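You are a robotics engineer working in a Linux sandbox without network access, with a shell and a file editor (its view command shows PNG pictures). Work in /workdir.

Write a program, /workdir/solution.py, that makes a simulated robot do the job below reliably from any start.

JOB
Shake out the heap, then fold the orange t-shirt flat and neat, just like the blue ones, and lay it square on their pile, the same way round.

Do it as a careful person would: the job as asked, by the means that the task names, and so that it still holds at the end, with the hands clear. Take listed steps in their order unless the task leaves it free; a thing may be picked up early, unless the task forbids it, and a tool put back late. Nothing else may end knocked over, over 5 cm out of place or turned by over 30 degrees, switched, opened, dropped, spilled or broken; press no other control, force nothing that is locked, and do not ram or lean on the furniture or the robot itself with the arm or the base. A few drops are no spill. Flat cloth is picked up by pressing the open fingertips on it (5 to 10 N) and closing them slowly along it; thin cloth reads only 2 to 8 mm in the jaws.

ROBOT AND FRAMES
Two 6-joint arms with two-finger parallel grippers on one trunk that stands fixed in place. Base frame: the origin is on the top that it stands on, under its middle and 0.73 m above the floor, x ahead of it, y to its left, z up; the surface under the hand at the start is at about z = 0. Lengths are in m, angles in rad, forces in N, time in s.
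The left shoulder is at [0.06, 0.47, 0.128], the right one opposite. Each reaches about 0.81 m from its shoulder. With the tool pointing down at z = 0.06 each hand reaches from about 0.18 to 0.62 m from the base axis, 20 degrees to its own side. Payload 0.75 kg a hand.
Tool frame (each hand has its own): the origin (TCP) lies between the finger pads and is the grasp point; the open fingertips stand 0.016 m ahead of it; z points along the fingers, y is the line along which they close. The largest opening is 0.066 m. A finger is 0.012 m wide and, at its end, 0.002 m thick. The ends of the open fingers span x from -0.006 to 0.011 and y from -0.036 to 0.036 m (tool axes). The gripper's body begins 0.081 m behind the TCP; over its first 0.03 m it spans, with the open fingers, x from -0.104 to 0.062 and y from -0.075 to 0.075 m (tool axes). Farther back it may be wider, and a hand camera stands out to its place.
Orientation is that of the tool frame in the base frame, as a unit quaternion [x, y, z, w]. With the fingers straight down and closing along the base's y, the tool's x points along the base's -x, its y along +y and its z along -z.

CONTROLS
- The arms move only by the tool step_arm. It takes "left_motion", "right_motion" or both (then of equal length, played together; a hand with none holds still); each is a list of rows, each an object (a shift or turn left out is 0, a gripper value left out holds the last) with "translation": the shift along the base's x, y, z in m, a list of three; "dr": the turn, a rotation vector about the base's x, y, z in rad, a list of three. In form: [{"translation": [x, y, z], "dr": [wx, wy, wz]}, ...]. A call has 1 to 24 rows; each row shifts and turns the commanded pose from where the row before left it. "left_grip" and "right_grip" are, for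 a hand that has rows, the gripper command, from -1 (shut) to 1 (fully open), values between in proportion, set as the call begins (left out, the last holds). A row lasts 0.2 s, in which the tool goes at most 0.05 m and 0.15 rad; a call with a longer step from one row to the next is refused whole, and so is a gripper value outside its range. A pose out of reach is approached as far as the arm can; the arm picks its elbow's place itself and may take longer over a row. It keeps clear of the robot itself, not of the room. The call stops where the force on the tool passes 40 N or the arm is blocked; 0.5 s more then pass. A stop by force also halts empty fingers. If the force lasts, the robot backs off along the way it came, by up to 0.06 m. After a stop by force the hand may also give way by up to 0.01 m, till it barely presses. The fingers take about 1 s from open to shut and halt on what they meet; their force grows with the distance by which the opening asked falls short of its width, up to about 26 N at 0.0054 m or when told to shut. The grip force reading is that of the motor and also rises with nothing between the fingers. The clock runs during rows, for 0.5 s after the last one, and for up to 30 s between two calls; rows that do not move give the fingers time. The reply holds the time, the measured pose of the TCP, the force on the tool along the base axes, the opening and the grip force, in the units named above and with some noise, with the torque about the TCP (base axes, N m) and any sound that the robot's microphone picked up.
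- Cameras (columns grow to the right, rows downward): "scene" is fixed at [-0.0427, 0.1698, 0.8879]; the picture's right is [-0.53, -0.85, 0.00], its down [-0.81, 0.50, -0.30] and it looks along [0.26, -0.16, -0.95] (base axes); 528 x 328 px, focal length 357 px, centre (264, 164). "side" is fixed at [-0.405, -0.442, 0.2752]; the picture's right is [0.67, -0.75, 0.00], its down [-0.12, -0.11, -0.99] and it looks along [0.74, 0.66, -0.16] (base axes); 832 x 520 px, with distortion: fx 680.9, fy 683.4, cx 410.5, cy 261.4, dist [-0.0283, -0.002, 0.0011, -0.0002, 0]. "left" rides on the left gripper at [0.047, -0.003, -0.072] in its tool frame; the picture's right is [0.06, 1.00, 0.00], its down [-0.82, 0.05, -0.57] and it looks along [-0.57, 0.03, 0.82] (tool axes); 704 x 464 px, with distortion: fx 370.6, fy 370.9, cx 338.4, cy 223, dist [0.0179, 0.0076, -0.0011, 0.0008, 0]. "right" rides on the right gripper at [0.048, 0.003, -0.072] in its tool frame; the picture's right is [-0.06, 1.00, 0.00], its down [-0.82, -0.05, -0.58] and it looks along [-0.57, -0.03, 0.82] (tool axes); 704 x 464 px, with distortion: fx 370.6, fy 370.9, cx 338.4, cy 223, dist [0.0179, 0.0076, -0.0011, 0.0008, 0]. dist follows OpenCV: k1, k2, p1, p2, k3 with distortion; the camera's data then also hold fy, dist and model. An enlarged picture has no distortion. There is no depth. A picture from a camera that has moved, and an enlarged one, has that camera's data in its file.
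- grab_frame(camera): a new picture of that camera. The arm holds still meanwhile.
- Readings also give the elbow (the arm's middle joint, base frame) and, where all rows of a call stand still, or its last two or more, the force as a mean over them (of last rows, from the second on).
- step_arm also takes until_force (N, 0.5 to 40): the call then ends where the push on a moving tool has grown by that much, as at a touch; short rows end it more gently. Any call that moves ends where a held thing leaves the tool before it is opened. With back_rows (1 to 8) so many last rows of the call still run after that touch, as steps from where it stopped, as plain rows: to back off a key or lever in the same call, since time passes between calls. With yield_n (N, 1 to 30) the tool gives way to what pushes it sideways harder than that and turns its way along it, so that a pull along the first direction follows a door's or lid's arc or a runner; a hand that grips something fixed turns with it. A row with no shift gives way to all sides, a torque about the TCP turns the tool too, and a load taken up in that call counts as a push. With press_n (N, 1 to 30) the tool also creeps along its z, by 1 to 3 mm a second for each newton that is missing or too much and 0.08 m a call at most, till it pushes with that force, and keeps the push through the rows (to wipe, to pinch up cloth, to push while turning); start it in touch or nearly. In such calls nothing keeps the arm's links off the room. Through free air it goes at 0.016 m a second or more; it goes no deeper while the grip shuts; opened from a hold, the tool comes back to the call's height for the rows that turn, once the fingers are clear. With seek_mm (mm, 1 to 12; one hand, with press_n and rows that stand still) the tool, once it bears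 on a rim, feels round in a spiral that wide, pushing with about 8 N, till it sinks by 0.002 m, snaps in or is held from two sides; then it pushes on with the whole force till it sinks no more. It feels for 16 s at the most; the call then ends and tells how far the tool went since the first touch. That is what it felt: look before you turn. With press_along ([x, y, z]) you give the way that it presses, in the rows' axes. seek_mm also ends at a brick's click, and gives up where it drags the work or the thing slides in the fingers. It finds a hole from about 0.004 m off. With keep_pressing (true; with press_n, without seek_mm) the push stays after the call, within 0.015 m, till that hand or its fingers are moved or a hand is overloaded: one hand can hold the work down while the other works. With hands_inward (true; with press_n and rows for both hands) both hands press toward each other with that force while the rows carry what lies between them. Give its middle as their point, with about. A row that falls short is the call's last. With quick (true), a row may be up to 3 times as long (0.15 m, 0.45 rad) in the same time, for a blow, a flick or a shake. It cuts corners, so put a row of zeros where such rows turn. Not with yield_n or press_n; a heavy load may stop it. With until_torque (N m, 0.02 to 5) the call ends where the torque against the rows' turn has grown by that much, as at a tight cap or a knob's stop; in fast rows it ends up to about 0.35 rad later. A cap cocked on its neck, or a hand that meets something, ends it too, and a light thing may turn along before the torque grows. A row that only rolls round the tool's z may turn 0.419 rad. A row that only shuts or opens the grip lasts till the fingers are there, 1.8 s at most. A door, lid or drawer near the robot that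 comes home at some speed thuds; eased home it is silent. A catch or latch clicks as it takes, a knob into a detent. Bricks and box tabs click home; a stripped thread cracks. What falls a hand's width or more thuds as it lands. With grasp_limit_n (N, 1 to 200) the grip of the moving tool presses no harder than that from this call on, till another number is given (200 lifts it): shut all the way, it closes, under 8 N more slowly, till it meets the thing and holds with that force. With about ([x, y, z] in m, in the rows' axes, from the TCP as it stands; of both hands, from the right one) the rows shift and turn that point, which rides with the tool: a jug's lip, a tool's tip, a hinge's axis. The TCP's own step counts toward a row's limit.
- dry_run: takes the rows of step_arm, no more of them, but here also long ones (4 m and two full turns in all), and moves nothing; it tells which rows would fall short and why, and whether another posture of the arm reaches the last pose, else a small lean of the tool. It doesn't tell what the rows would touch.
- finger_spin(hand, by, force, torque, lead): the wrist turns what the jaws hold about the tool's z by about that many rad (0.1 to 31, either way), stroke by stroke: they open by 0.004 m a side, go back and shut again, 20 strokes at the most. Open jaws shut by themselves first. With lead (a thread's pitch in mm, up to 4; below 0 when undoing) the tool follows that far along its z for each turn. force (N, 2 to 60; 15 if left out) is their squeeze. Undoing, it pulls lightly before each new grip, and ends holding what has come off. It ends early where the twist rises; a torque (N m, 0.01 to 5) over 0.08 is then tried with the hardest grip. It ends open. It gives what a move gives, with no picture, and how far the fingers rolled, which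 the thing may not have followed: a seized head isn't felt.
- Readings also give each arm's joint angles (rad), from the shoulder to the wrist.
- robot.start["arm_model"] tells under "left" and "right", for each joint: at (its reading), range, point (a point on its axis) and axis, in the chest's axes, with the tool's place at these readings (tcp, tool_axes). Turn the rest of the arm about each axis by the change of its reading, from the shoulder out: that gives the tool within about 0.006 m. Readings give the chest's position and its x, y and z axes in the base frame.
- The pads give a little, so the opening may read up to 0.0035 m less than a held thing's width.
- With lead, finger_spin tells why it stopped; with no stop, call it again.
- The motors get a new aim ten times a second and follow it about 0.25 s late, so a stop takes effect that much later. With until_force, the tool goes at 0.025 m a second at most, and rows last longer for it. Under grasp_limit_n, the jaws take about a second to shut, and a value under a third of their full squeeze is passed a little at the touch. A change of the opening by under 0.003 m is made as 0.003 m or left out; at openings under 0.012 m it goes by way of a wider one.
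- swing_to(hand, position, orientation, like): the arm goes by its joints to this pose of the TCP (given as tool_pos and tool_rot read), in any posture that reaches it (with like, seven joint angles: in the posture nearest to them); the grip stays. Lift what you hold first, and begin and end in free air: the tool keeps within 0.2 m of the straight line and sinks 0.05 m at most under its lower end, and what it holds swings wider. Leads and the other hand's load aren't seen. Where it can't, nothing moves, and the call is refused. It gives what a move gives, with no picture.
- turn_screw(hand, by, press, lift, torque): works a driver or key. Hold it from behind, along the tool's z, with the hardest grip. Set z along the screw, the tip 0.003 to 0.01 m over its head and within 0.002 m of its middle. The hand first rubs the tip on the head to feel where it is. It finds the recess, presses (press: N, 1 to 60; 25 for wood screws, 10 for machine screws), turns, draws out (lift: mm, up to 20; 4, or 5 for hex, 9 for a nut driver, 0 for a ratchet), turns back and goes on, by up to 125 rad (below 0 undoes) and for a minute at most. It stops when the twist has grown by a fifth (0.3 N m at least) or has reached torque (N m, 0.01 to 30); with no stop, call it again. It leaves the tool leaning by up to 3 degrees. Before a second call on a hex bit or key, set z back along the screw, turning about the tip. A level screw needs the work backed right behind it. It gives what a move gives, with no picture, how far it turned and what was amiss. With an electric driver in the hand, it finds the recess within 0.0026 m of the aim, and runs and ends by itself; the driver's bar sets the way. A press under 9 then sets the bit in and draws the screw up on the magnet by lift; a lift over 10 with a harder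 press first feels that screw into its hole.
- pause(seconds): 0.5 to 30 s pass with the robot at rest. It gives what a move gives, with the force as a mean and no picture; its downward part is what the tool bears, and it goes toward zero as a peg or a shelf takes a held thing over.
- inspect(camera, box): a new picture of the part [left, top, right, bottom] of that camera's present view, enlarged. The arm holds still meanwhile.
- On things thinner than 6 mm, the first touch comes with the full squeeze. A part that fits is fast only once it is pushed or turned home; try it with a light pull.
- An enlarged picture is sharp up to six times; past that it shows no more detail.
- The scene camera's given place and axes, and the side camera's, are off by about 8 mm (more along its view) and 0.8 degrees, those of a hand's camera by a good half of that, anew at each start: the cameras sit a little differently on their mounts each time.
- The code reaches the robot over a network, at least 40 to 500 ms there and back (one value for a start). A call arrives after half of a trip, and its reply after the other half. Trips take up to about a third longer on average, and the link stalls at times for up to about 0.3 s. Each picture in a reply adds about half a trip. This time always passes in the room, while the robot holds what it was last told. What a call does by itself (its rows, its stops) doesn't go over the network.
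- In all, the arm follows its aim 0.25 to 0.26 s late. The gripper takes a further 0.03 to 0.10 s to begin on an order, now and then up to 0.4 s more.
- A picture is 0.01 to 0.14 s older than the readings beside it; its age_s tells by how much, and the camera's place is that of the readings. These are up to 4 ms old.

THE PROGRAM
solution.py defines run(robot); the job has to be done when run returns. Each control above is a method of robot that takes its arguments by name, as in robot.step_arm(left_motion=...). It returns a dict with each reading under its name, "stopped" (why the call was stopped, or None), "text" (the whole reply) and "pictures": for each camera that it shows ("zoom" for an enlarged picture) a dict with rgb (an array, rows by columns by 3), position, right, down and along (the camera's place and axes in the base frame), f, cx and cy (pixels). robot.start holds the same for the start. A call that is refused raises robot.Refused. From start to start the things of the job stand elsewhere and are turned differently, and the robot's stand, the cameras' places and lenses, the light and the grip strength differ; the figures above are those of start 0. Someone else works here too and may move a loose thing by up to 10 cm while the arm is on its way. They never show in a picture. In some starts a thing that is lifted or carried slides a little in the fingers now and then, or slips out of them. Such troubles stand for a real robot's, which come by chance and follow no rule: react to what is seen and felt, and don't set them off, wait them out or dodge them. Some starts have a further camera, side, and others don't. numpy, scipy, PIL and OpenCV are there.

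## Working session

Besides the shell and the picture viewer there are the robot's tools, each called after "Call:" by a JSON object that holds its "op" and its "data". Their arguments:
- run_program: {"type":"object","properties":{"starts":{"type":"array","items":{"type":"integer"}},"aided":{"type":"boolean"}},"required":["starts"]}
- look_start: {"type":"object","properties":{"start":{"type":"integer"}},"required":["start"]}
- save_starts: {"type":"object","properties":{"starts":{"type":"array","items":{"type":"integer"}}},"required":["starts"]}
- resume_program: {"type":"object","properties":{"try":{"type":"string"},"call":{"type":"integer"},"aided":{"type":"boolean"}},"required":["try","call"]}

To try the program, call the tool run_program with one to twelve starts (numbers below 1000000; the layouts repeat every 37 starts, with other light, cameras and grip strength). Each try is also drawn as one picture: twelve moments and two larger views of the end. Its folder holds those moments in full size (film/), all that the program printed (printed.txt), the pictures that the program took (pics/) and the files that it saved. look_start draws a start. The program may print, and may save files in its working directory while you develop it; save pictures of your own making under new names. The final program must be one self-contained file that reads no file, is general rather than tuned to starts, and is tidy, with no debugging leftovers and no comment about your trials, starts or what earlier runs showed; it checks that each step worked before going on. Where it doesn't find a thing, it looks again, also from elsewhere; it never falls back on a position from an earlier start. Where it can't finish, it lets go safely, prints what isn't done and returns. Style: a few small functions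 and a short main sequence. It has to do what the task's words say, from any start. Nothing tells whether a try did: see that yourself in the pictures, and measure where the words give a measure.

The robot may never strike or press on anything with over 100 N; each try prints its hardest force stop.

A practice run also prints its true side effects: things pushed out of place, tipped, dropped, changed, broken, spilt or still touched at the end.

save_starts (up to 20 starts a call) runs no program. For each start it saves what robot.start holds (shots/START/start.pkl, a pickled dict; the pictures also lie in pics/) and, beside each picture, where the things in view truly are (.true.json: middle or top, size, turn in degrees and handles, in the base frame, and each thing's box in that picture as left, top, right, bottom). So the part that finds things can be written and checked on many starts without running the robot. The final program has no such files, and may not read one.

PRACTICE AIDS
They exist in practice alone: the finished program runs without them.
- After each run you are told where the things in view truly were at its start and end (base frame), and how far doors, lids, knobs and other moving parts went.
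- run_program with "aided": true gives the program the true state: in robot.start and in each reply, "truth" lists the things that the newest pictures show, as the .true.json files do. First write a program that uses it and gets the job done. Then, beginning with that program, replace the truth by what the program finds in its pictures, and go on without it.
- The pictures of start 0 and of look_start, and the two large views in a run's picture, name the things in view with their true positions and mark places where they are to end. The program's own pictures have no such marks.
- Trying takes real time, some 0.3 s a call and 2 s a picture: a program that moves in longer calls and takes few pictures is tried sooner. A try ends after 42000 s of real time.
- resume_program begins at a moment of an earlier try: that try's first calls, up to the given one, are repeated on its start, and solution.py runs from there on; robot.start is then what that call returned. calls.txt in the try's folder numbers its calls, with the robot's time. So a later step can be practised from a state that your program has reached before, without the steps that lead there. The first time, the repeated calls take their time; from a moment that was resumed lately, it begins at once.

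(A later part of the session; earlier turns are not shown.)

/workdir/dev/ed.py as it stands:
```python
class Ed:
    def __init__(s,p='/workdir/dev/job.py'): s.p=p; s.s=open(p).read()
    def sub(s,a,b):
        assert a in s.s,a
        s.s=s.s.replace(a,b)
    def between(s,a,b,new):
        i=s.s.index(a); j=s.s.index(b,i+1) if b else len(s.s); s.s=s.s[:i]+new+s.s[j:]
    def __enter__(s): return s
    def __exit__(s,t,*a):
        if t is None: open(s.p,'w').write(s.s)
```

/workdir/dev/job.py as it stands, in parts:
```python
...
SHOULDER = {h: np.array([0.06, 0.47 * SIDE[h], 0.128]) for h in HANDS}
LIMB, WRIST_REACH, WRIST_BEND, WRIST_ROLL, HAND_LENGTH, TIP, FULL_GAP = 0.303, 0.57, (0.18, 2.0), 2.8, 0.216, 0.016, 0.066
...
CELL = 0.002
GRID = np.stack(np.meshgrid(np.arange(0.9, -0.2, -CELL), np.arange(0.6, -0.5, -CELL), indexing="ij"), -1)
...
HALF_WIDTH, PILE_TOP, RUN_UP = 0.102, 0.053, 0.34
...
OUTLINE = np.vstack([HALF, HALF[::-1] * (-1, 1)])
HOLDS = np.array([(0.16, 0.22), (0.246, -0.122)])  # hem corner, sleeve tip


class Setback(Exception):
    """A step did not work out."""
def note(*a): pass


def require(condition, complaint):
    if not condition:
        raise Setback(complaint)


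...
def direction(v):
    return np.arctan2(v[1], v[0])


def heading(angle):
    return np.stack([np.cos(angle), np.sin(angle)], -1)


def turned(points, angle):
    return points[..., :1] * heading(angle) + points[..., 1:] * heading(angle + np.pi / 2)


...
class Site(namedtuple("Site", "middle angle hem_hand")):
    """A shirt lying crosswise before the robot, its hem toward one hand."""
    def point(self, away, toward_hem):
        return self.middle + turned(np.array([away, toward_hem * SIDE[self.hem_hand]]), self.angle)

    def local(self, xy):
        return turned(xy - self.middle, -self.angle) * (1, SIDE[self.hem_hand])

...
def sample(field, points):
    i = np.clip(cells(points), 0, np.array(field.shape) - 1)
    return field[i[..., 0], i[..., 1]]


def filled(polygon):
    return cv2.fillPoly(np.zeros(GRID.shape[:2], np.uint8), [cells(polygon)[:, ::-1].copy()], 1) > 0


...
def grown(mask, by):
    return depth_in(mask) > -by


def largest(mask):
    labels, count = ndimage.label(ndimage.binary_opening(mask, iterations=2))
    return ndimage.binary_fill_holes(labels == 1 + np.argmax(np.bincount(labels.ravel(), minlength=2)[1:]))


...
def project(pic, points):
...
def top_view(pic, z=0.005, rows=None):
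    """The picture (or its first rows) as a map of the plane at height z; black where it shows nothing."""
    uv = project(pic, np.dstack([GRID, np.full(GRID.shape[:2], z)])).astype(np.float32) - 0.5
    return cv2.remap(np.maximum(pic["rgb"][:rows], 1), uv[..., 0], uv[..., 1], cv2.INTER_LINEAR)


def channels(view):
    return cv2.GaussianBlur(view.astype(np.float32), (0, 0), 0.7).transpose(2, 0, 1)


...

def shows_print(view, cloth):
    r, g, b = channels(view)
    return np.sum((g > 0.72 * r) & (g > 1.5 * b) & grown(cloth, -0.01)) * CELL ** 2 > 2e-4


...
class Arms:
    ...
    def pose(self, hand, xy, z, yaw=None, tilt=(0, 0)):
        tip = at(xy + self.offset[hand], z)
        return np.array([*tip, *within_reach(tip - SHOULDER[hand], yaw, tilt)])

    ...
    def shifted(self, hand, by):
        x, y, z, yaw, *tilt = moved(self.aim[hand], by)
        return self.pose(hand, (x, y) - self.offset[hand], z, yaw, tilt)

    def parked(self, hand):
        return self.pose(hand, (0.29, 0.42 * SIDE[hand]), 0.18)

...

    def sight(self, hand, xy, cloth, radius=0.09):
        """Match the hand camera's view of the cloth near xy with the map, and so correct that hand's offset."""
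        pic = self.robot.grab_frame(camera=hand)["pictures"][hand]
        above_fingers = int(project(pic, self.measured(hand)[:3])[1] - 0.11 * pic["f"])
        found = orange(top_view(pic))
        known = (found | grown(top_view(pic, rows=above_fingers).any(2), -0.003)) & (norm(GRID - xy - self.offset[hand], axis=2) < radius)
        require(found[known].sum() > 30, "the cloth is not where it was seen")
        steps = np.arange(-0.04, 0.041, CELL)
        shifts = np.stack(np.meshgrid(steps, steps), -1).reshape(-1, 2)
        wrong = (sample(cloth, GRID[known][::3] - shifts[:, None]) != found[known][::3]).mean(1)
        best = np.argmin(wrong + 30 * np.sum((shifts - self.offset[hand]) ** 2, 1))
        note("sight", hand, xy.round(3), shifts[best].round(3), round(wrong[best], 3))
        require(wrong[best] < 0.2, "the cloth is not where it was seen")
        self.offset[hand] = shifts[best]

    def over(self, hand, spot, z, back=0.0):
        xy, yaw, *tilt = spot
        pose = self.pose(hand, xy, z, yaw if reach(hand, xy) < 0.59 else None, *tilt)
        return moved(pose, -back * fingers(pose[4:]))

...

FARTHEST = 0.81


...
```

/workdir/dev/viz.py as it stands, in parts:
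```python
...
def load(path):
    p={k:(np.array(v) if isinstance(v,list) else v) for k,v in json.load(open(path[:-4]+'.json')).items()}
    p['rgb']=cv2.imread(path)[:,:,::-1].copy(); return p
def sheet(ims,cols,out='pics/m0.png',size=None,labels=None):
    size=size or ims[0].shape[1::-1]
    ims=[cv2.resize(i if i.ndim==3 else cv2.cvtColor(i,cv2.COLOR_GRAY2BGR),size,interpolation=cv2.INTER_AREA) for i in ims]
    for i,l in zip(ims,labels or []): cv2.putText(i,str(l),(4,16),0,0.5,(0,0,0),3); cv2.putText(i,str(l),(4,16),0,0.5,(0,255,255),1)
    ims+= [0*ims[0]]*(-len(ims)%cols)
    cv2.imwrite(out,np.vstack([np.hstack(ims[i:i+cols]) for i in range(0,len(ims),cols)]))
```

Call:
{"op": "run_program", "data": {"starts": [0,1,2,3,5,9,10,12,15,23,26,31], "aided": true}}

```text
start 0: the program ran to its end; ended at 12 s after 9 calls; force stops 0; side effects: none; picture: runs/029_start0/film.png
truly, at the start (base frame, m): orange t-shirt middle [0.138, -0.108, 0.036], its own corners (two of the hem, then the upper outer ends) [[0.186, -0.167, 0.002], [0.117, -0.121, 0.002], [0.201, -0.022, 0.001], [0.121, -0.205, 0.001]], the middle of its top edge [0.114, -0.001, 0.001], 17% lying open; folded blue t-shirt middle [0.492, 0.158, 0.043], turned 62.0 degrees; folded blue t-shirt middle [0.481, 0.166, 0.022], turned 59.0 degrees; guest laundry board middle [0.498, 0.161, 0.007], turned 60.0 degrees
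truly, at the end (base frame, m): orange t-shirt middle [0.138, -0.108, 0.036], its own corners (two of the hem, then the upper outer ends) [[0.186, -0.167, 0.002], [0.117, -0.121, 0.002], [0.201, -0.022, 0.001], [0.121, -0.205, 0.001]], the middle of its top edge [0.114, -0.001, 0.001], 17% lying open; folded blue t-shirt middle [0.492, 0.158, 0.043], turned 62.0 degrees; folded blue t-shirt middle [0.481, 0.166, 0.022], turned 59.0 degrees; guest laundry board middle [0.498, 0.161, 0.007], turned 60.0 degrees

start 1: the program ran to its end; ended at 9 s after 9 calls; force stops 0; side effects: none; picture: runs/029_start1/film.png
truly, at the start (base frame, m): orange t-shirt middle [0.138, -0.108, 0.036], its own corners (two of the hem, then the upper outer ends) [[0.186, -0.167, 0.002], [0.117, -0.121, 0.002], [0.201, -0.022, 0.001], [0.121, -0.205, 0.001]], the middle of its top edge [0.114, -0.001, 0.001], 17% lying open; folded blue t-shirt middle [0.481, 0.167, 0.043], turned 47.0 degrees; folded blue t-shirt middle [0.479, 0.179, 0.022], turned 44.0 degrees; guest laundry board middle [0.487, 0.169, 0.007], turned 45.0 degrees
truly, at the end (base frame, m): orange t-shirt middle [0.138, -0.108, 0.036], its own corners (two of the hem, then the upper outer ends) [[0.186, -0.167, 0.002], [0.117, -0.121, 0.002], [0.201, -0.022, 0.001], [0.121, -0.205, 0.001]], the middle of its top edge [0.114, -0.001, 0.001], 17% lying open; folded blue t-shirt middle [0.481, 0.167, 0.043], turned 47.0 degrees; folded blue t-shirt middle [0.479, 0.179, 0.022], turned 44.0 degrees; guest laundry board middle [0.487, 0.169, 0.007], turned 45.0 degrees

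start 2: the program ran to its end; ended at 12 s after 9 calls; force stops 0; side effects: none; picture: runs/029_start2/film.png
truly, at the start (base frame, m): orange t-shirt middle [0.23, -0.033, 0.036], its own corners (two of the hem, then the upper outer ends) [[0.182, 0.025, 0.002], [0.25, -0.021, 0.002], [0.167, -0.12, 0.001], [0.247, 0.064, 0.001]], the middle of its top edge [0.254, -0.141, 0.001], 18% lying open; folded blue t-shirt middle [0.554, 0.258, 0.043], turned 28.0 degrees; folded blue t-shirt middle [0.557, 0.271, 0.022], turned 25.0 degrees; guest laundry board middle [0.56, 0.258, 0.007], turned 27.0 degrees
truly, at the end (base frame, m): orange t-shirt middle [0.23, -0.033, 0.036], its own corners (two of the hem, then the upper outer ends) [[0.182, 0.025, 0.002], [0.25, -0.021, 0.002], [0.167, -0.12, 0.001], [0.247, 0.064, 0.001]], the middle of its top edge [0.254, -0.141, 0.001], 18% lying open; folded blue t-shirt middle [0.554, 0.258, 0.043], turned 28.0 degrees; folded blue t-shirt middle [0.557, 0.271, 0.022], turned 25.0 degrees; guest laundry board middle [0.56, 0.258, 0.007], turned 27.0 degrees
truly, parts that move: airer winch crank turns from 0 (shut) to 1440 (open) degrees: 0 at the start, 0 to 0 on the way, 0 at the end

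start 3: the program ran to its end; ended at 10 s after 9 calls; force stops 0; side effects: none; picture: runs/029_start3/film.png
truly, at the start (base frame, m): orange t-shirt middle [0.208, -0.038, 0.036], its own corners (two of the hem, then the upper outer ends) [[0.257, -0.096, 0.002], [0.188, -0.05, 0.002], [0.271, 0.049, 0.001], [0.192, -0.134, 0.001]], the middle of its top edge [0.184, 0.07, 0.001], 17% lying open; folded blue t-shirt middle [0.555, 0.255, 0.043], turned 45.0 degrees; folded blue t-shirt middle [0.555, 0.267, 0.022], turned 43.0 degrees; guest laundry board middle [0.561, 0.256, 0.007], turned 44.0 degrees
truly, at the end (base frame, m): orange t-shirt middle [0.208, -0.038, 0.036], its own corners (two of the hem, then the upper outer ends) [[0.257, -0.096, 0.002], [0.188, -0.05, 0.002], [0.271, 0.049, 0.001], [0.192, -0.134, 0.001]], the middle of its top edge [0.184, 0.07, 0.001], 17% lying open; folded blue t-shirt middle [0.555, 0.255, 0.043], turned 45.0 degrees; folded blue t-shirt middle [0.555, 0.267, 0.022], turned 43.0 degrees; guest laundry board middle [0.561, 0.256, 0.007], turned 44.0 degrees
truly, parts that move: airer winch crank turns from 0 (shut) to 1440 (open) degrees: 0 at the start, 0 to 0 on the way, 0 at the end

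start 5: the program ran to its end; ended at 10 s after 9 calls; force stops 0; side effects: none; picture: runs/029_start5/film.png
truly, at the start (base frame, m): orange t-shirt middle [0.23, -0.033, 0.036], its own corners (two of the hem, then the upper outer ends) [[0.182, 0.025, 0.002], [0.25, -0.021, 0.002], [0.167, -0.12, 0.001], [0.247, 0.064, 0.001]], the middle of its top edge [0.254, -0.141, 0.001], 18% lying open; folded blue t-shirt middle [0.555, 0.254, 0.043], turned 34.0 degrees; folded blue t-shirt middle [0.56, 0.27, 0.022], turned 32.0 degrees; guest laundry board middle [0.561, 0.254, 0.007], turned 33.0 degrees
truly, at the end (base frame, m): orange t-shirt middle [0.23, -0.033, 0.036], its own corners (two of the hem, then the upper outer ends) [[0.182, 0.025, 0.002], [0.25, -0.021, 0.002], [0.167, -0.12, 0.001], [0.247, 0.064, 0.001]], the middle of its top edge [0.254, -0.141, 0.001], 18% lying open; folded blue t-shirt middle [0.555, 0.254, 0.043], turned 34.0 degrees; folded blue t-shirt middle [0.56, 0.27, 0.022], turned 32.0 degrees; guest laundry board middle [0.561, 0.254, 0.007], turned 33.0 degrees
truly, parts that move: airer winch crank turns from 0 (shut) to 1440 (open) degrees: 0 at the start, 0 to 0 on the way, 0 at the end

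start 9: the program ran to its end; ended at 9 s after 9 calls; force stops 0; side effects: none; picture: runs/029_start9/film.png
truly, at the start (base frame, m): orange t-shirt middle [0.067, -0.179, 0.036], its own corners (two of the hem, then the upper outer ends) [[0.115, -0.238, 0.002], [0.047, -0.191, 0.002], [0.13, -0.093, 0.001], [0.05, -0.276, 0.001]], the middle of its top edge [0.043, -0.071, 0.001], 17% lying open; folded blue t-shirt middle [0.425, 0.111, 0.043], turned 56.0 degrees; folded blue t-shirt middle [0.415, 0.119, 0.022], turned 53.0 degrees; guest laundry board middle [0.431, 0.113, 0.007], turned 55.0 degrees
truly, at the end (base frame, m): orange t-shirt middle [0.067, -0.179, 0.036], its own corners (two of the hem, then the upper outer ends) [[0.115, -0.238, 0.002], [0.047, -0.191, 0.002], [0.13, -0.093, 0.001], [0.05, -0.276, 0.001]], the middle of its top edge [0.043, -0.071, 0.001], 17% lying open; folded blue t-shirt middle [0.425, 0.111, 0.043], turned 56.0 degrees; folded blue t-shirt middle [0.415, 0.119, 0.022], turned 53.0 degrees; guest laundry board middle [0.431, 0.113, 0.007], turned 55.0 degrees

start 10: the program ran to its end; ended at 12 s after 9 calls; force stops 0; side effects: none; picture: runs/029_start10/film.png
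truly, at the start (base frame, m): orange t-shirt middle [0.23, -0.033, 0.036], its own corners (two of the hem, then the upper outer ends) [[0.182, 0.025, 0.002], [0.25, -0.021, 0.002], [0.167, -0.12, 0.001], [0.247, 0.064, 0.001]], the middle of its top edge [0.254, -0.141, 0.001], 18% lying open; folded blue t-shirt middle [0.573, 0.246, 0.043], turned 22.0 degrees; folded blue t-shirt middle [0.573, 0.255, 0.022], turned 19.0 degrees; guest laundry board middle [0.578, 0.245, 0.007], turned 21.0 degrees; airer winch crank middle [-0.084, 0.197, 0.426], turned to 0.0 degrees (shut 0.0, open 1440.0)
truly, at the end (base frame, m): orange t-shirt middle [0.23, -0.033, 0.036], its own corners (two of the hem, then the upper outer ends) [[0.182, 0.025, 0.002], [0.25, -0.021, 0.002], [0.167, -0.12, 0.001], [0.247, 0.064, 0.001]], the middle of its top edge [0.254, -0.141, 0.001], 18% lying open; folded blue t-shirt middle [0.573, 0.246, 0.043], turned 22.0 degrees; folded blue t-shirt middle [0.573, 0.255, 0.022], turned 19.0 degrees; guest laundry board middle [0.578, 0.245, 0.007], turned 21.0 degrees
truly, parts that move: airer winch crank turns from 0 (shut) to 1440 (open) degrees: 0 at the start, 0 to 0 on the way, 0 at the end

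start 12: the program ran to its end; ended at 10 s after 9 calls; force stops 0; side effects: none; picture: runs/029_start12/film.png
truly, at the start (base frame, m): orange t-shirt middle [0.144, -0.097, 0.036], its own corners (two of the hem, then the upper outer ends) [[0.061, -0.08, 0.004], [0.142, -0.009, 0.001], [0.199, -0.084, 0.009], [0.158, -0.121, 0.001]], the middle of its top edge [0.191, -0.126, 0.015], 15% lying open; folded blue t-shirt middle [0.503, 0.169, 0.043], turned 37.0 degrees; folded blue t-shirt middle [0.508, 0.186, 0.022], turned 35.0 degrees; guest laundry board middle [0.509, 0.17, 0.007], turned 36.0 degrees
truly, at the end (base frame, m): orange t-shirt middle [0.144, -0.097, 0.036], its own corners (two of the hem, then the upper outer ends) [[0.061, -0.08, 0.004], [0.142, -0.009, 0.001], [0.199, -0.084, 0.009], [0.158, -0.121, 0.001]], the middle of its top edge [0.191, -0.126, 0.015], 15% lying open; folded blue t-shirt middle [0.503, 0.169, 0.043], turned 37.0 degrees; folded blue t-shirt middle [0.508, 0.186, 0.022], turned 35.0 degrees; guest laundry board middle [0.509, 0.17, 0.007], turned 36.0 degrees

start 15: the program ran to its end; ended at 9 s after 9 calls; force stops 0; side effects: none; picture: runs/029_start15/film.png
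truly, at the start (base frame, m): orange t-shirt middle [0.23, -0.033, 0.036], its own corners (two of the hem, then the upper outer ends) [[0.182, 0.025, 0.002], [0.25, -0.021, 0.002], [0.167, -0.12, 0.001], [0.247, 0.064, 0.001]], the middle of its top edge [0.254, -0.141, 0.001], 18% lying open; folded blue t-shirt middle [0.564, 0.241, 0.043], turned 56.0 degrees; folded blue t-shirt middle [0.553, 0.25, 0.022], turned 54.0 degrees; guest laundry board middle [0.569, 0.244, 0.007], turned 55.0 degrees
truly, at the end (base frame, m): orange t-shirt middle [0.23, -0.033, 0.036], its own corners (two of the hem, then the upper outer ends) [[0.182, 0.025, 0.002], [0.25, -0.021, 0.002], [0.167, -0.12, 0.001], [0.247, 0.064, 0.001]], the middle of its top edge [0.254, -0.141, 0.001], 18% lying open; folded blue t-shirt middle [0.564, 0.241, 0.043], turned 56.0 degrees; folded blue t-shirt middle [0.553, 0.25, 0.022], turned 54.0 degrees; guest laundry board middle [0.569, 0.244, 0.007], turned 55.0 degrees
truly, parts that move: airer winch crank turns from 0 (shut) to 1440 (open) degrees: 0 at the start, 0 to 0 on the way, 0 at the end

start 23: the program ran to its end; ended at 10 s after 9 calls; force stops 0; side effects: none; picture: runs/029_start23/film.png
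truly, at the start (base frame, m): orange t-shirt middle [0.224, -0.044, 0.036], its own corners (two of the hem, then the upper outer ends) [[0.306, -0.062, 0.004], [0.225, -0.132, 0.001], [0.169, -0.058, 0.009], [0.21, -0.02, 0.001]], the middle of its top edge [0.177, -0.015, 0.015], 15% lying open; folded blue t-shirt middle [0.572, 0.238, 0.043], turned 54.0 degrees; folded blue t-shirt middle [0.562, 0.248, 0.022], turned 52.0 degrees; guest laundry board middle [0.578, 0.241, 0.007], turned 53.0 degrees
truly, at the end (base frame, m): orange t-shirt middle [0.224, -0.044, 0.036], its own corners (two of the hem, then the upper outer ends) [[0.306, -0.062, 0.004], [0.225, -0.132, 0.001], [0.169, -0.058, 0.009], [0.21, -0.02, 0.001]], the middle of its top edge [0.177, -0.015, 0.015], 15% lying open; folded blue t-shirt middle [0.572, 0.238, 0.043], turned 54.0 degrees; folded blue t-shirt middle [0.562, 0.248, 0.022], turned 52.0 degrees; guest laundry board middle [0.578, 0.241, 0.007], turned 53.0 degrees
truly, parts that move: airer winch crank turns from 0 (shut) to 1440 (open) degrees: 0 at the start, 0 to 0 on the way, 0 at the end

start 26: the program ran to its end; ended at 10 s after 9 calls; force stops 0; side effects: none; picture: runs/029_start26/film.png
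truly, at the start (base frame, m): orange t-shirt middle [0.23, -0.033, 0.036], its own corners (two of the hem, then the upper outer ends) [[0.182, 0.025, 0.002], [0.25, -0.021, 0.002], [0.167, -0.12, 0.001], [0.247, 0.064, 0.001]], the middle of its top edge [0.254, -0.141, 0.001], 18% lying open; folded blue t-shirt middle [0.554, 0.233, 0.043], turned 60.0 degrees; folded blue t-shirt middle [0.543, 0.241, 0.022], turned 57.0 degrees; guest laundry board middle [0.559, 0.236, 0.007], turned 58.0 degrees
truly, at the end (base frame, m): orange t-shirt middle [0.23, -0.033, 0.036], its own corners (two of the hem, then the upper outer ends) [[0.182, 0.025, 0.002], [0.25, -0.021, 0.002], [0.167, -0.12, 0.001], [0.247, 0.064, 0.001]], the middle of its top edge [0.254, -0.141, 0.001], 18% lying open; folded blue t-shirt middle [0.554, 0.233, 0.043], turned 60.0 degrees; folded blue t-shirt middle [0.543, 0.241, 0.022], turned 57.0 degrees; guest laundry board middle [0.559, 0.236, 0.007], turned 58.0 degrees
truly, parts that move: airer winch crank turns from 0 (shut) to 1440 (open) degrees: 0 at the start, 0 to 0 on the way, 0 at the end

start 31: the program ran to its end; ended at 8 s after 9 calls; force stops 0; side effects: none; picture: runs/029_start31/film.png
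truly, at the start (base frame, m): orange t-shirt middle [0.067, -0.179, 0.036], its own corners (two of the hem, then the upper outer ends) [[0.115, -0.238, 0.002], [0.047, -0.191, 0.002], [0.13, -0.093, 0.001], [0.05, -0.276, 0.001]], the middle of its top edge [0.043, -0.071, 0.001], 17% lying open; folded blue t-shirt middle [0.422, 0.11, 0.043], turned 41.0 degrees; folded blue t-shirt middle [0.424, 0.125, 0.022], turned 38.0 degrees; guest laundry board middle [0.427, 0.111, 0.007], turned 40.0 degrees
truly, at the end (base frame, m): orange t-shirt middle [0.067, -0.179, 0.036], its own corners (two of the hem, then the upper outer ends) [[0.115, -0.238, 0.002], [0.047, -0.191, 0.002], [0.13, -0.093, 0.001], [0.05, -0.276, 0.001]], the middle of its top edge [0.043, -0.071, 0.001], 17% lying open; folded blue t-shirt middle [0.422, 0.11, 0.043], turned 41.0 degrees; folded blue t-shirt middle [0.424, 0.125, 0.022], turned 38.0 degrees; guest laundry board middle [0.427, 0.111, 0.007], turned 40.0 degrees; mailer right front ear middle [0.296, -0.07, -0.193], turned to -0.0 degrees (shut 90.0, open 0.0)
truly, parts that move: mailer right front ear turns from 90 (shut) to 0 (open) degrees: -0 at the start, -0 to -0 on the way, -0 at the end
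```

```bash
cd /workdir; cat > dev/pv.py <<'E'
import sys; sys.path.insert(0,'/workdir/dev')
from viz import *
import job
P=json.load(open('/workdir/dev/piles.json'))
def pileview(pic,pile,z=0.053,R=0.17,res=0.001):
    B,A=np.meshgrid(np.arange(-R,R,res),np.arange(-R,R,res),indexing='ij')
    XY=pile.middle+job.turned(np.stack([A,-B],-1),pile.angle)
    uv=project(pic,np.dstack([XY,0*A+z])).astype('f4')-0.5
    im=cv2.remap(np.ascontiguousarray(pic['rgb'][:,:,::-1]),uv[...,0],uv[...,1],cv2.INTER_LINEAR)
    c=lambda a,b:(int((a+R)/res),int((b+R)/res))
    cv2.rectangle(im,c(-.1075,-.122),c(.1075,.122),(0,255,0),1); return im
if __name__=='__main__':
  ims=[]
  for n in (0,2,9,10,23,26):
    x,y,yaw=P[str(n)]; pile=job.Site(np.array([x,y]),yaw,'right')
    ims.append([pileview(load(f),pile) for f in sorted(glob.glob(f'/workdir/runs/029_start{n}/pics/*_left.png'))[-4:]])
  sheet([i for r in zip(*ims) for i in r],6,'/workdir/pics/m0.png',size=(255,255))
E
rm -f pics/m0.png; python3 dev/pv.py
```

```text
(no output)
```

View /workdir/pics/m0.png

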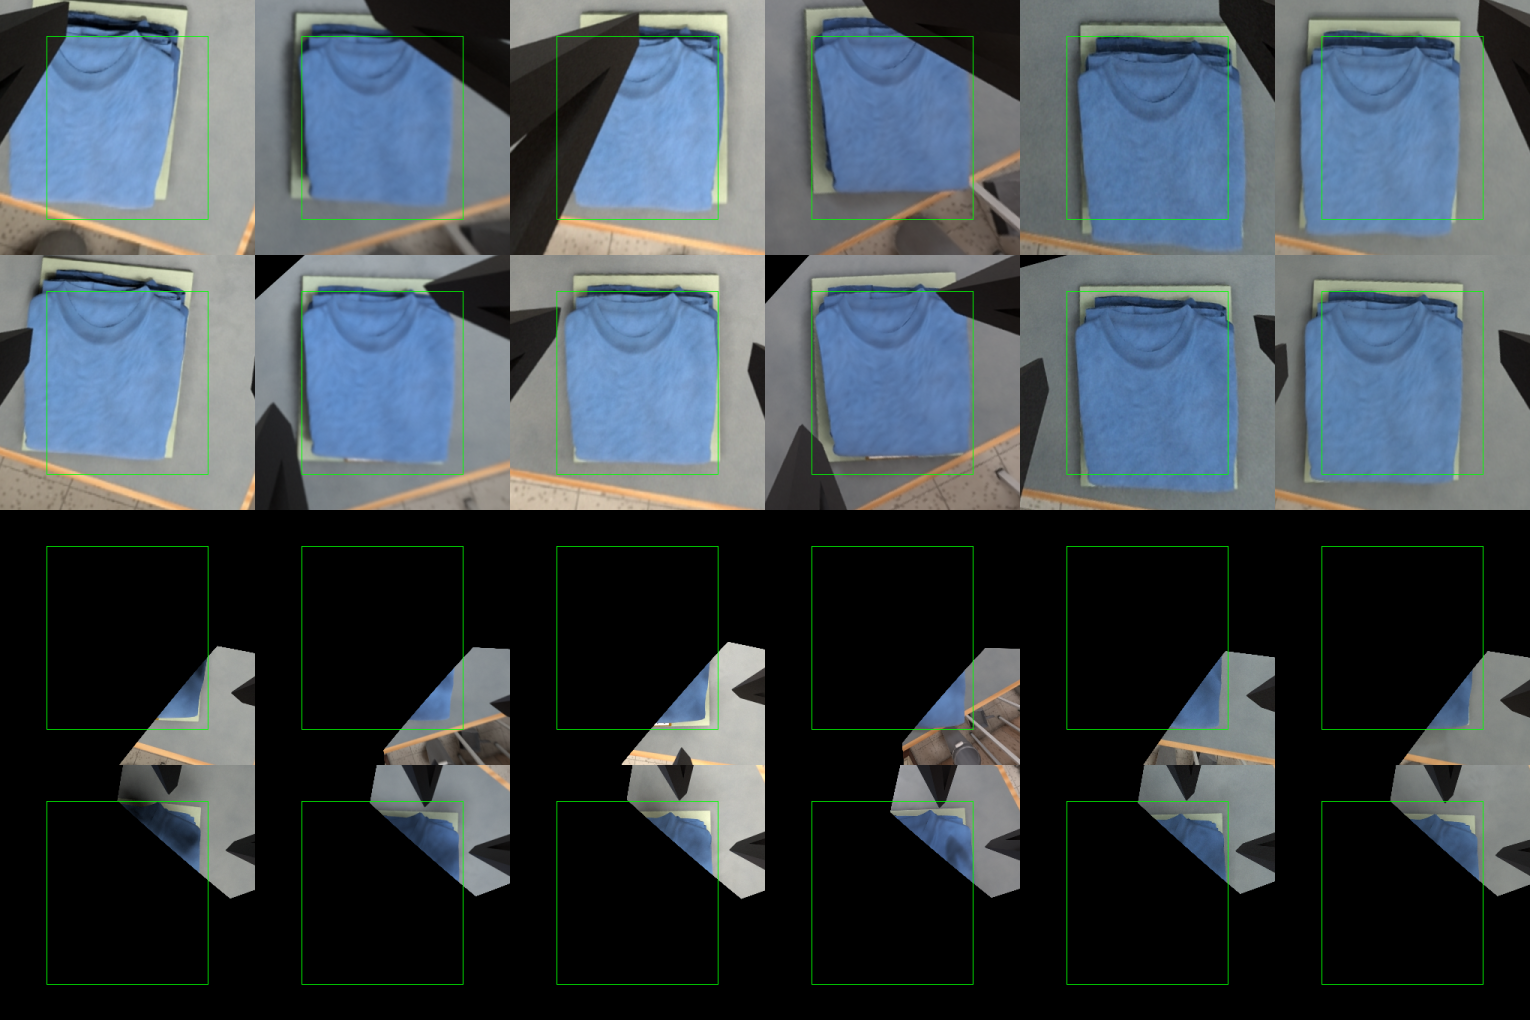

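```bash
cd /workdir; cat > /tmp/e.py <<'E'
from ed import Ed
with Ed() as e:
    e.sub('''# hem corner, sleeve tip
''','''# hem corner, sleeve tip
FOLDED = np.array([(0.055, -0.113), (0.104, -0.087), (0.104, 0.05), (0.096, 0.117)])
''')
    e.sub('''def shows_print(''','''def blue(view):
    r, g, b = channels(view)
    return (b > 1.45 * r) & (b > 1.17 * g) & (b > 20)


def shows_print(''')
    e.between('    def sight(self','    def over(self','''    def sight(self, hand, xy, cloth, colour=orange, z=0.005):
        """Match the hand camera's view of the cloth near xy with the map, and so correct that hand's offset."""
        pic = self.robot.grab_frame(camera=hand)["pictures"][hand]
        above_fingers = int(project(pic, self.measured(hand)[:3])[1] - 0.11 * pic["f"])
        found = colour(top_view(pic, z))
        known = (found | grown(top_view(pic, z, above_fingers).any(2), -0.003)) & (norm(GRID - xy - self.offset[hand], axis=2) < 0.09)
        require(found[known].sum() > 30, "the cloth is not where it was seen")
        steps = np.arange(-0.04, 0.041, CELL)
        shifts = np.stack(np.meshgrid(steps, steps), -1).reshape(-1, 2)
        wrong = (sample(cloth, GRID[known][::3] - self.offset[hand] - shifts[:, None]) != found[known][::3]).mean(1)
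        best = np.argmin(wrong + 30 * np.sum(shifts ** 2, 1))
        note("sight", hand, xy.round(3), (self.offset[hand] + shifts[best]).round(3), round(wrong[best], 3))
        require(wrong[best] < 0.2, "the cloth is not where it was seen")
        self.offset[hand] = np.clip(self.offset[hand] + shifts[best], -0.05, 0.05)

''')
    e.sub('''FARTHEST = 0.81
''','''def survey(arms, xy):
    """The left hand's view of the surroundings of xy from above, and the blue patch in it."""
    yaw = direction(xy - SHOULDER["left"][:2])
    arms.go({"left": [arms.pose("left", xy - 0.175 * heading(yaw), 0.32, yaw)]}, FULL_GAP, 0.09)
    view = top_view(arms.robot.grab_frame(camera="left")["pictures"]["left"], PILE_TOP)
    return largest(blue(view)), view


def rough_pile(arms):
    for angle in (-0.55, 0.1, -1.1):
        top, _ = survey(arms, SHOULDER["left"][:2] + 0.5 * heading(angle))
        if top.sum() * CELL ** 2 > 0.01:
            top, view = survey(arms, GRID[top].mean(0))
            if 0.03 < top.sum() * CELL ** 2 < 0.07:
                break
    else:
        raise Setback("the blue pile was not found")
    shade = np.log(channels(view)[2] + 1)
    top = largest(top & (shade > np.median(shade[top]) - 0.35))
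    middle, _, degrees = cv2.minAreaRect(GRID[top].astype(np.float32))
    lines = ndimage.gaussian_gradient_magnitude(shade, 1.5)
    ways = [Site(np.array(middle), np.radians((degrees + turn + 135) % 360 - 135), "right") for turn in (0, 90, 180, 270)]
    scores = [lines[norm(GRID - way.point(0, -0.055), axis=2) < 0.03].mean() for way in ways]
    note("collar", np.round(np.sort(scores) * 100, 1))
    return ways[np.argmax(scores)]


def find_pile(arms):
    """The pile as the hands reach it, its fold taking the place of the hem: found from above, then measured from close by."""
    kept, arms.offset["left"] = arms.offset["left"], np.zeros(2)
    pile = rough_pile(arms)
    top = filled(np.array([pile.point(*q) for q in np.vstack([FOLDED, FOLDED[::-1] * (-1, 1)])]))
    corners = []
    for q, turn, z in (FOLDED[3], -0.8, 0.1), (FOLDED[3], -0.8, 0.04), (FOLDED[1], 0.3, 0.04):
        xy, yaw = pile.point(*q), pile.angle + turn
        arms.go({"left": [arms.pose("left", xy - (0.02 + 0.5 * z) * heading(yaw), PILE_TOP + z, yaw)]}, step=0.07)
        arms.sight("left", xy, top, blue, PILE_TOP - 0.005)
        corners.append(xy + arms.offset["left"])
    arms.go({"left": [arms.shifted("left", (0, 0, 0.06)), arms.parked("left")]}, step=0.09)
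    arms.offset["left"] = kept
    pile = pile._replace(angle=pile.angle + direction((pile.local(corners[1]) - pile.local(corners[2]))[::-1]) - direction((FOLDED[3] - FOLDED[1])[::-1]))
    return pile._replace(middle=pile.middle + corners[1] - pile.point(*FOLDED[3]))


FARTHEST = 0.81
''')
E
PYTHONPATH=dev python3 /tmp/e.py; cat > /tmp/p.py <<'E'
import sys; sys.path.insert(0,'/workdir/dev')
import viz,glob,json,job
from job import *
P=json.load(open('/workdir/dev/piles.json'))
class A(Arms):
    def __init__(s,n):
        f=sorted(glob.glob(f'/workdir/runs/029_start{n}/pics/*_left.png'))[-4:]; s.f=[f[0],f[1],f[2],f[2],f[3]]; s.robot=s; s.offset={'left':np.zeros(2)}; s.aim={'left':np.array([.3,.3,.3,0,0,0])}
    def go(s,*a,**k): pass
    def grab_frame(s,camera): s.p=viz.load(s.f.pop(0)); return {'pictures':{camera:s.p}}
    def measured(s,h): return s.p['position']+0.099*s.p['along']-0.0116*s.p['down']
for n in [0, 1, 2, 3, 5, 9, 10, 12, 15, 23, 26, 31]:
    log=[]; job.note=lambda *a:log.append(a[-1])
    x,y,yaw=P[str(n)]; T=Site(np.array([x,y]),yaw,'right'); r=rough_pile(A(n)); p=find_pile(A(n))
    print(n,*[((T.local(s.middle)*1000).round(),round(np.degrees(s.angle-yaw),1).item()) for s in (r,p)],*log[1:])
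E
python3 /tmp/p.py
```

```text
0 (array([-34., -18.]), -5.7) (array([-6., -8.]), -1.2) [0.5 0.6 0.7 2.1] 0.012 0.018 0.029
1 (array([-21., -13.]), -2.0) (array([ -8., -12.]), -5.3) [0.5 0.5 0.6 1.9] 0.013 0.008 0.049
2 (array([-6., -7.]), 0.1) (array([-3., -6.]), -1.0) [0.5 0.6 0.6 2. ] 0.006 0.006 0.045
3 (array([13.,  9.]), 3.6) (array([-1.,  3.]), 1.2) [0.5 0.6 0.7 2. ] 0.015 0.009 0.045
5 (array([1., 5.]), 1.7) (array([-0.,  6.]), 2.2) [0.4 0.5 0.6 1.9] 0.014 0.009 0.04
9 (array([ 5., -6.]), -0.2) (array([-6., -6.]), -1.4) [0.5 0.6 0.7 2. ] 0.019 0.015 0.051
10 (array([  3., -13.]), 4.6) (array([1., 4.]), 0.4) [0.5 0.5 0.6 2. ] 0.005 0.004 0.036
12 (array([ 19., -26.]), 2.8) (array([ -3., -14.]), -2.4) [0.5 0.6 0.6 2. ] 0.006 0.006 0.052
15 (array([12.,  9.]), -0.5) (array([-2., -1.]), -2.0) [0.5 0.6 0.7 2.1] 0.015 0.008 0.057
23 (array([13., 22.]), 1.0) (array([-1.,  7.]), -0.6) [0.5 0.6 0.7 2. ] 0.008 0.009 0.045
26 (array([-27.,  11.]), -1.6) (array([-6.,  3.]), -2.6) [0.5 0.6 0.7 2. ] 0.011 0.017 0.044
31 (array([-21.,  -2.]), 0.5) (array([-2.,  1.]), -0.9) [0.5 0.6 0.7 2.1] 0.011 0.014 0.04
```

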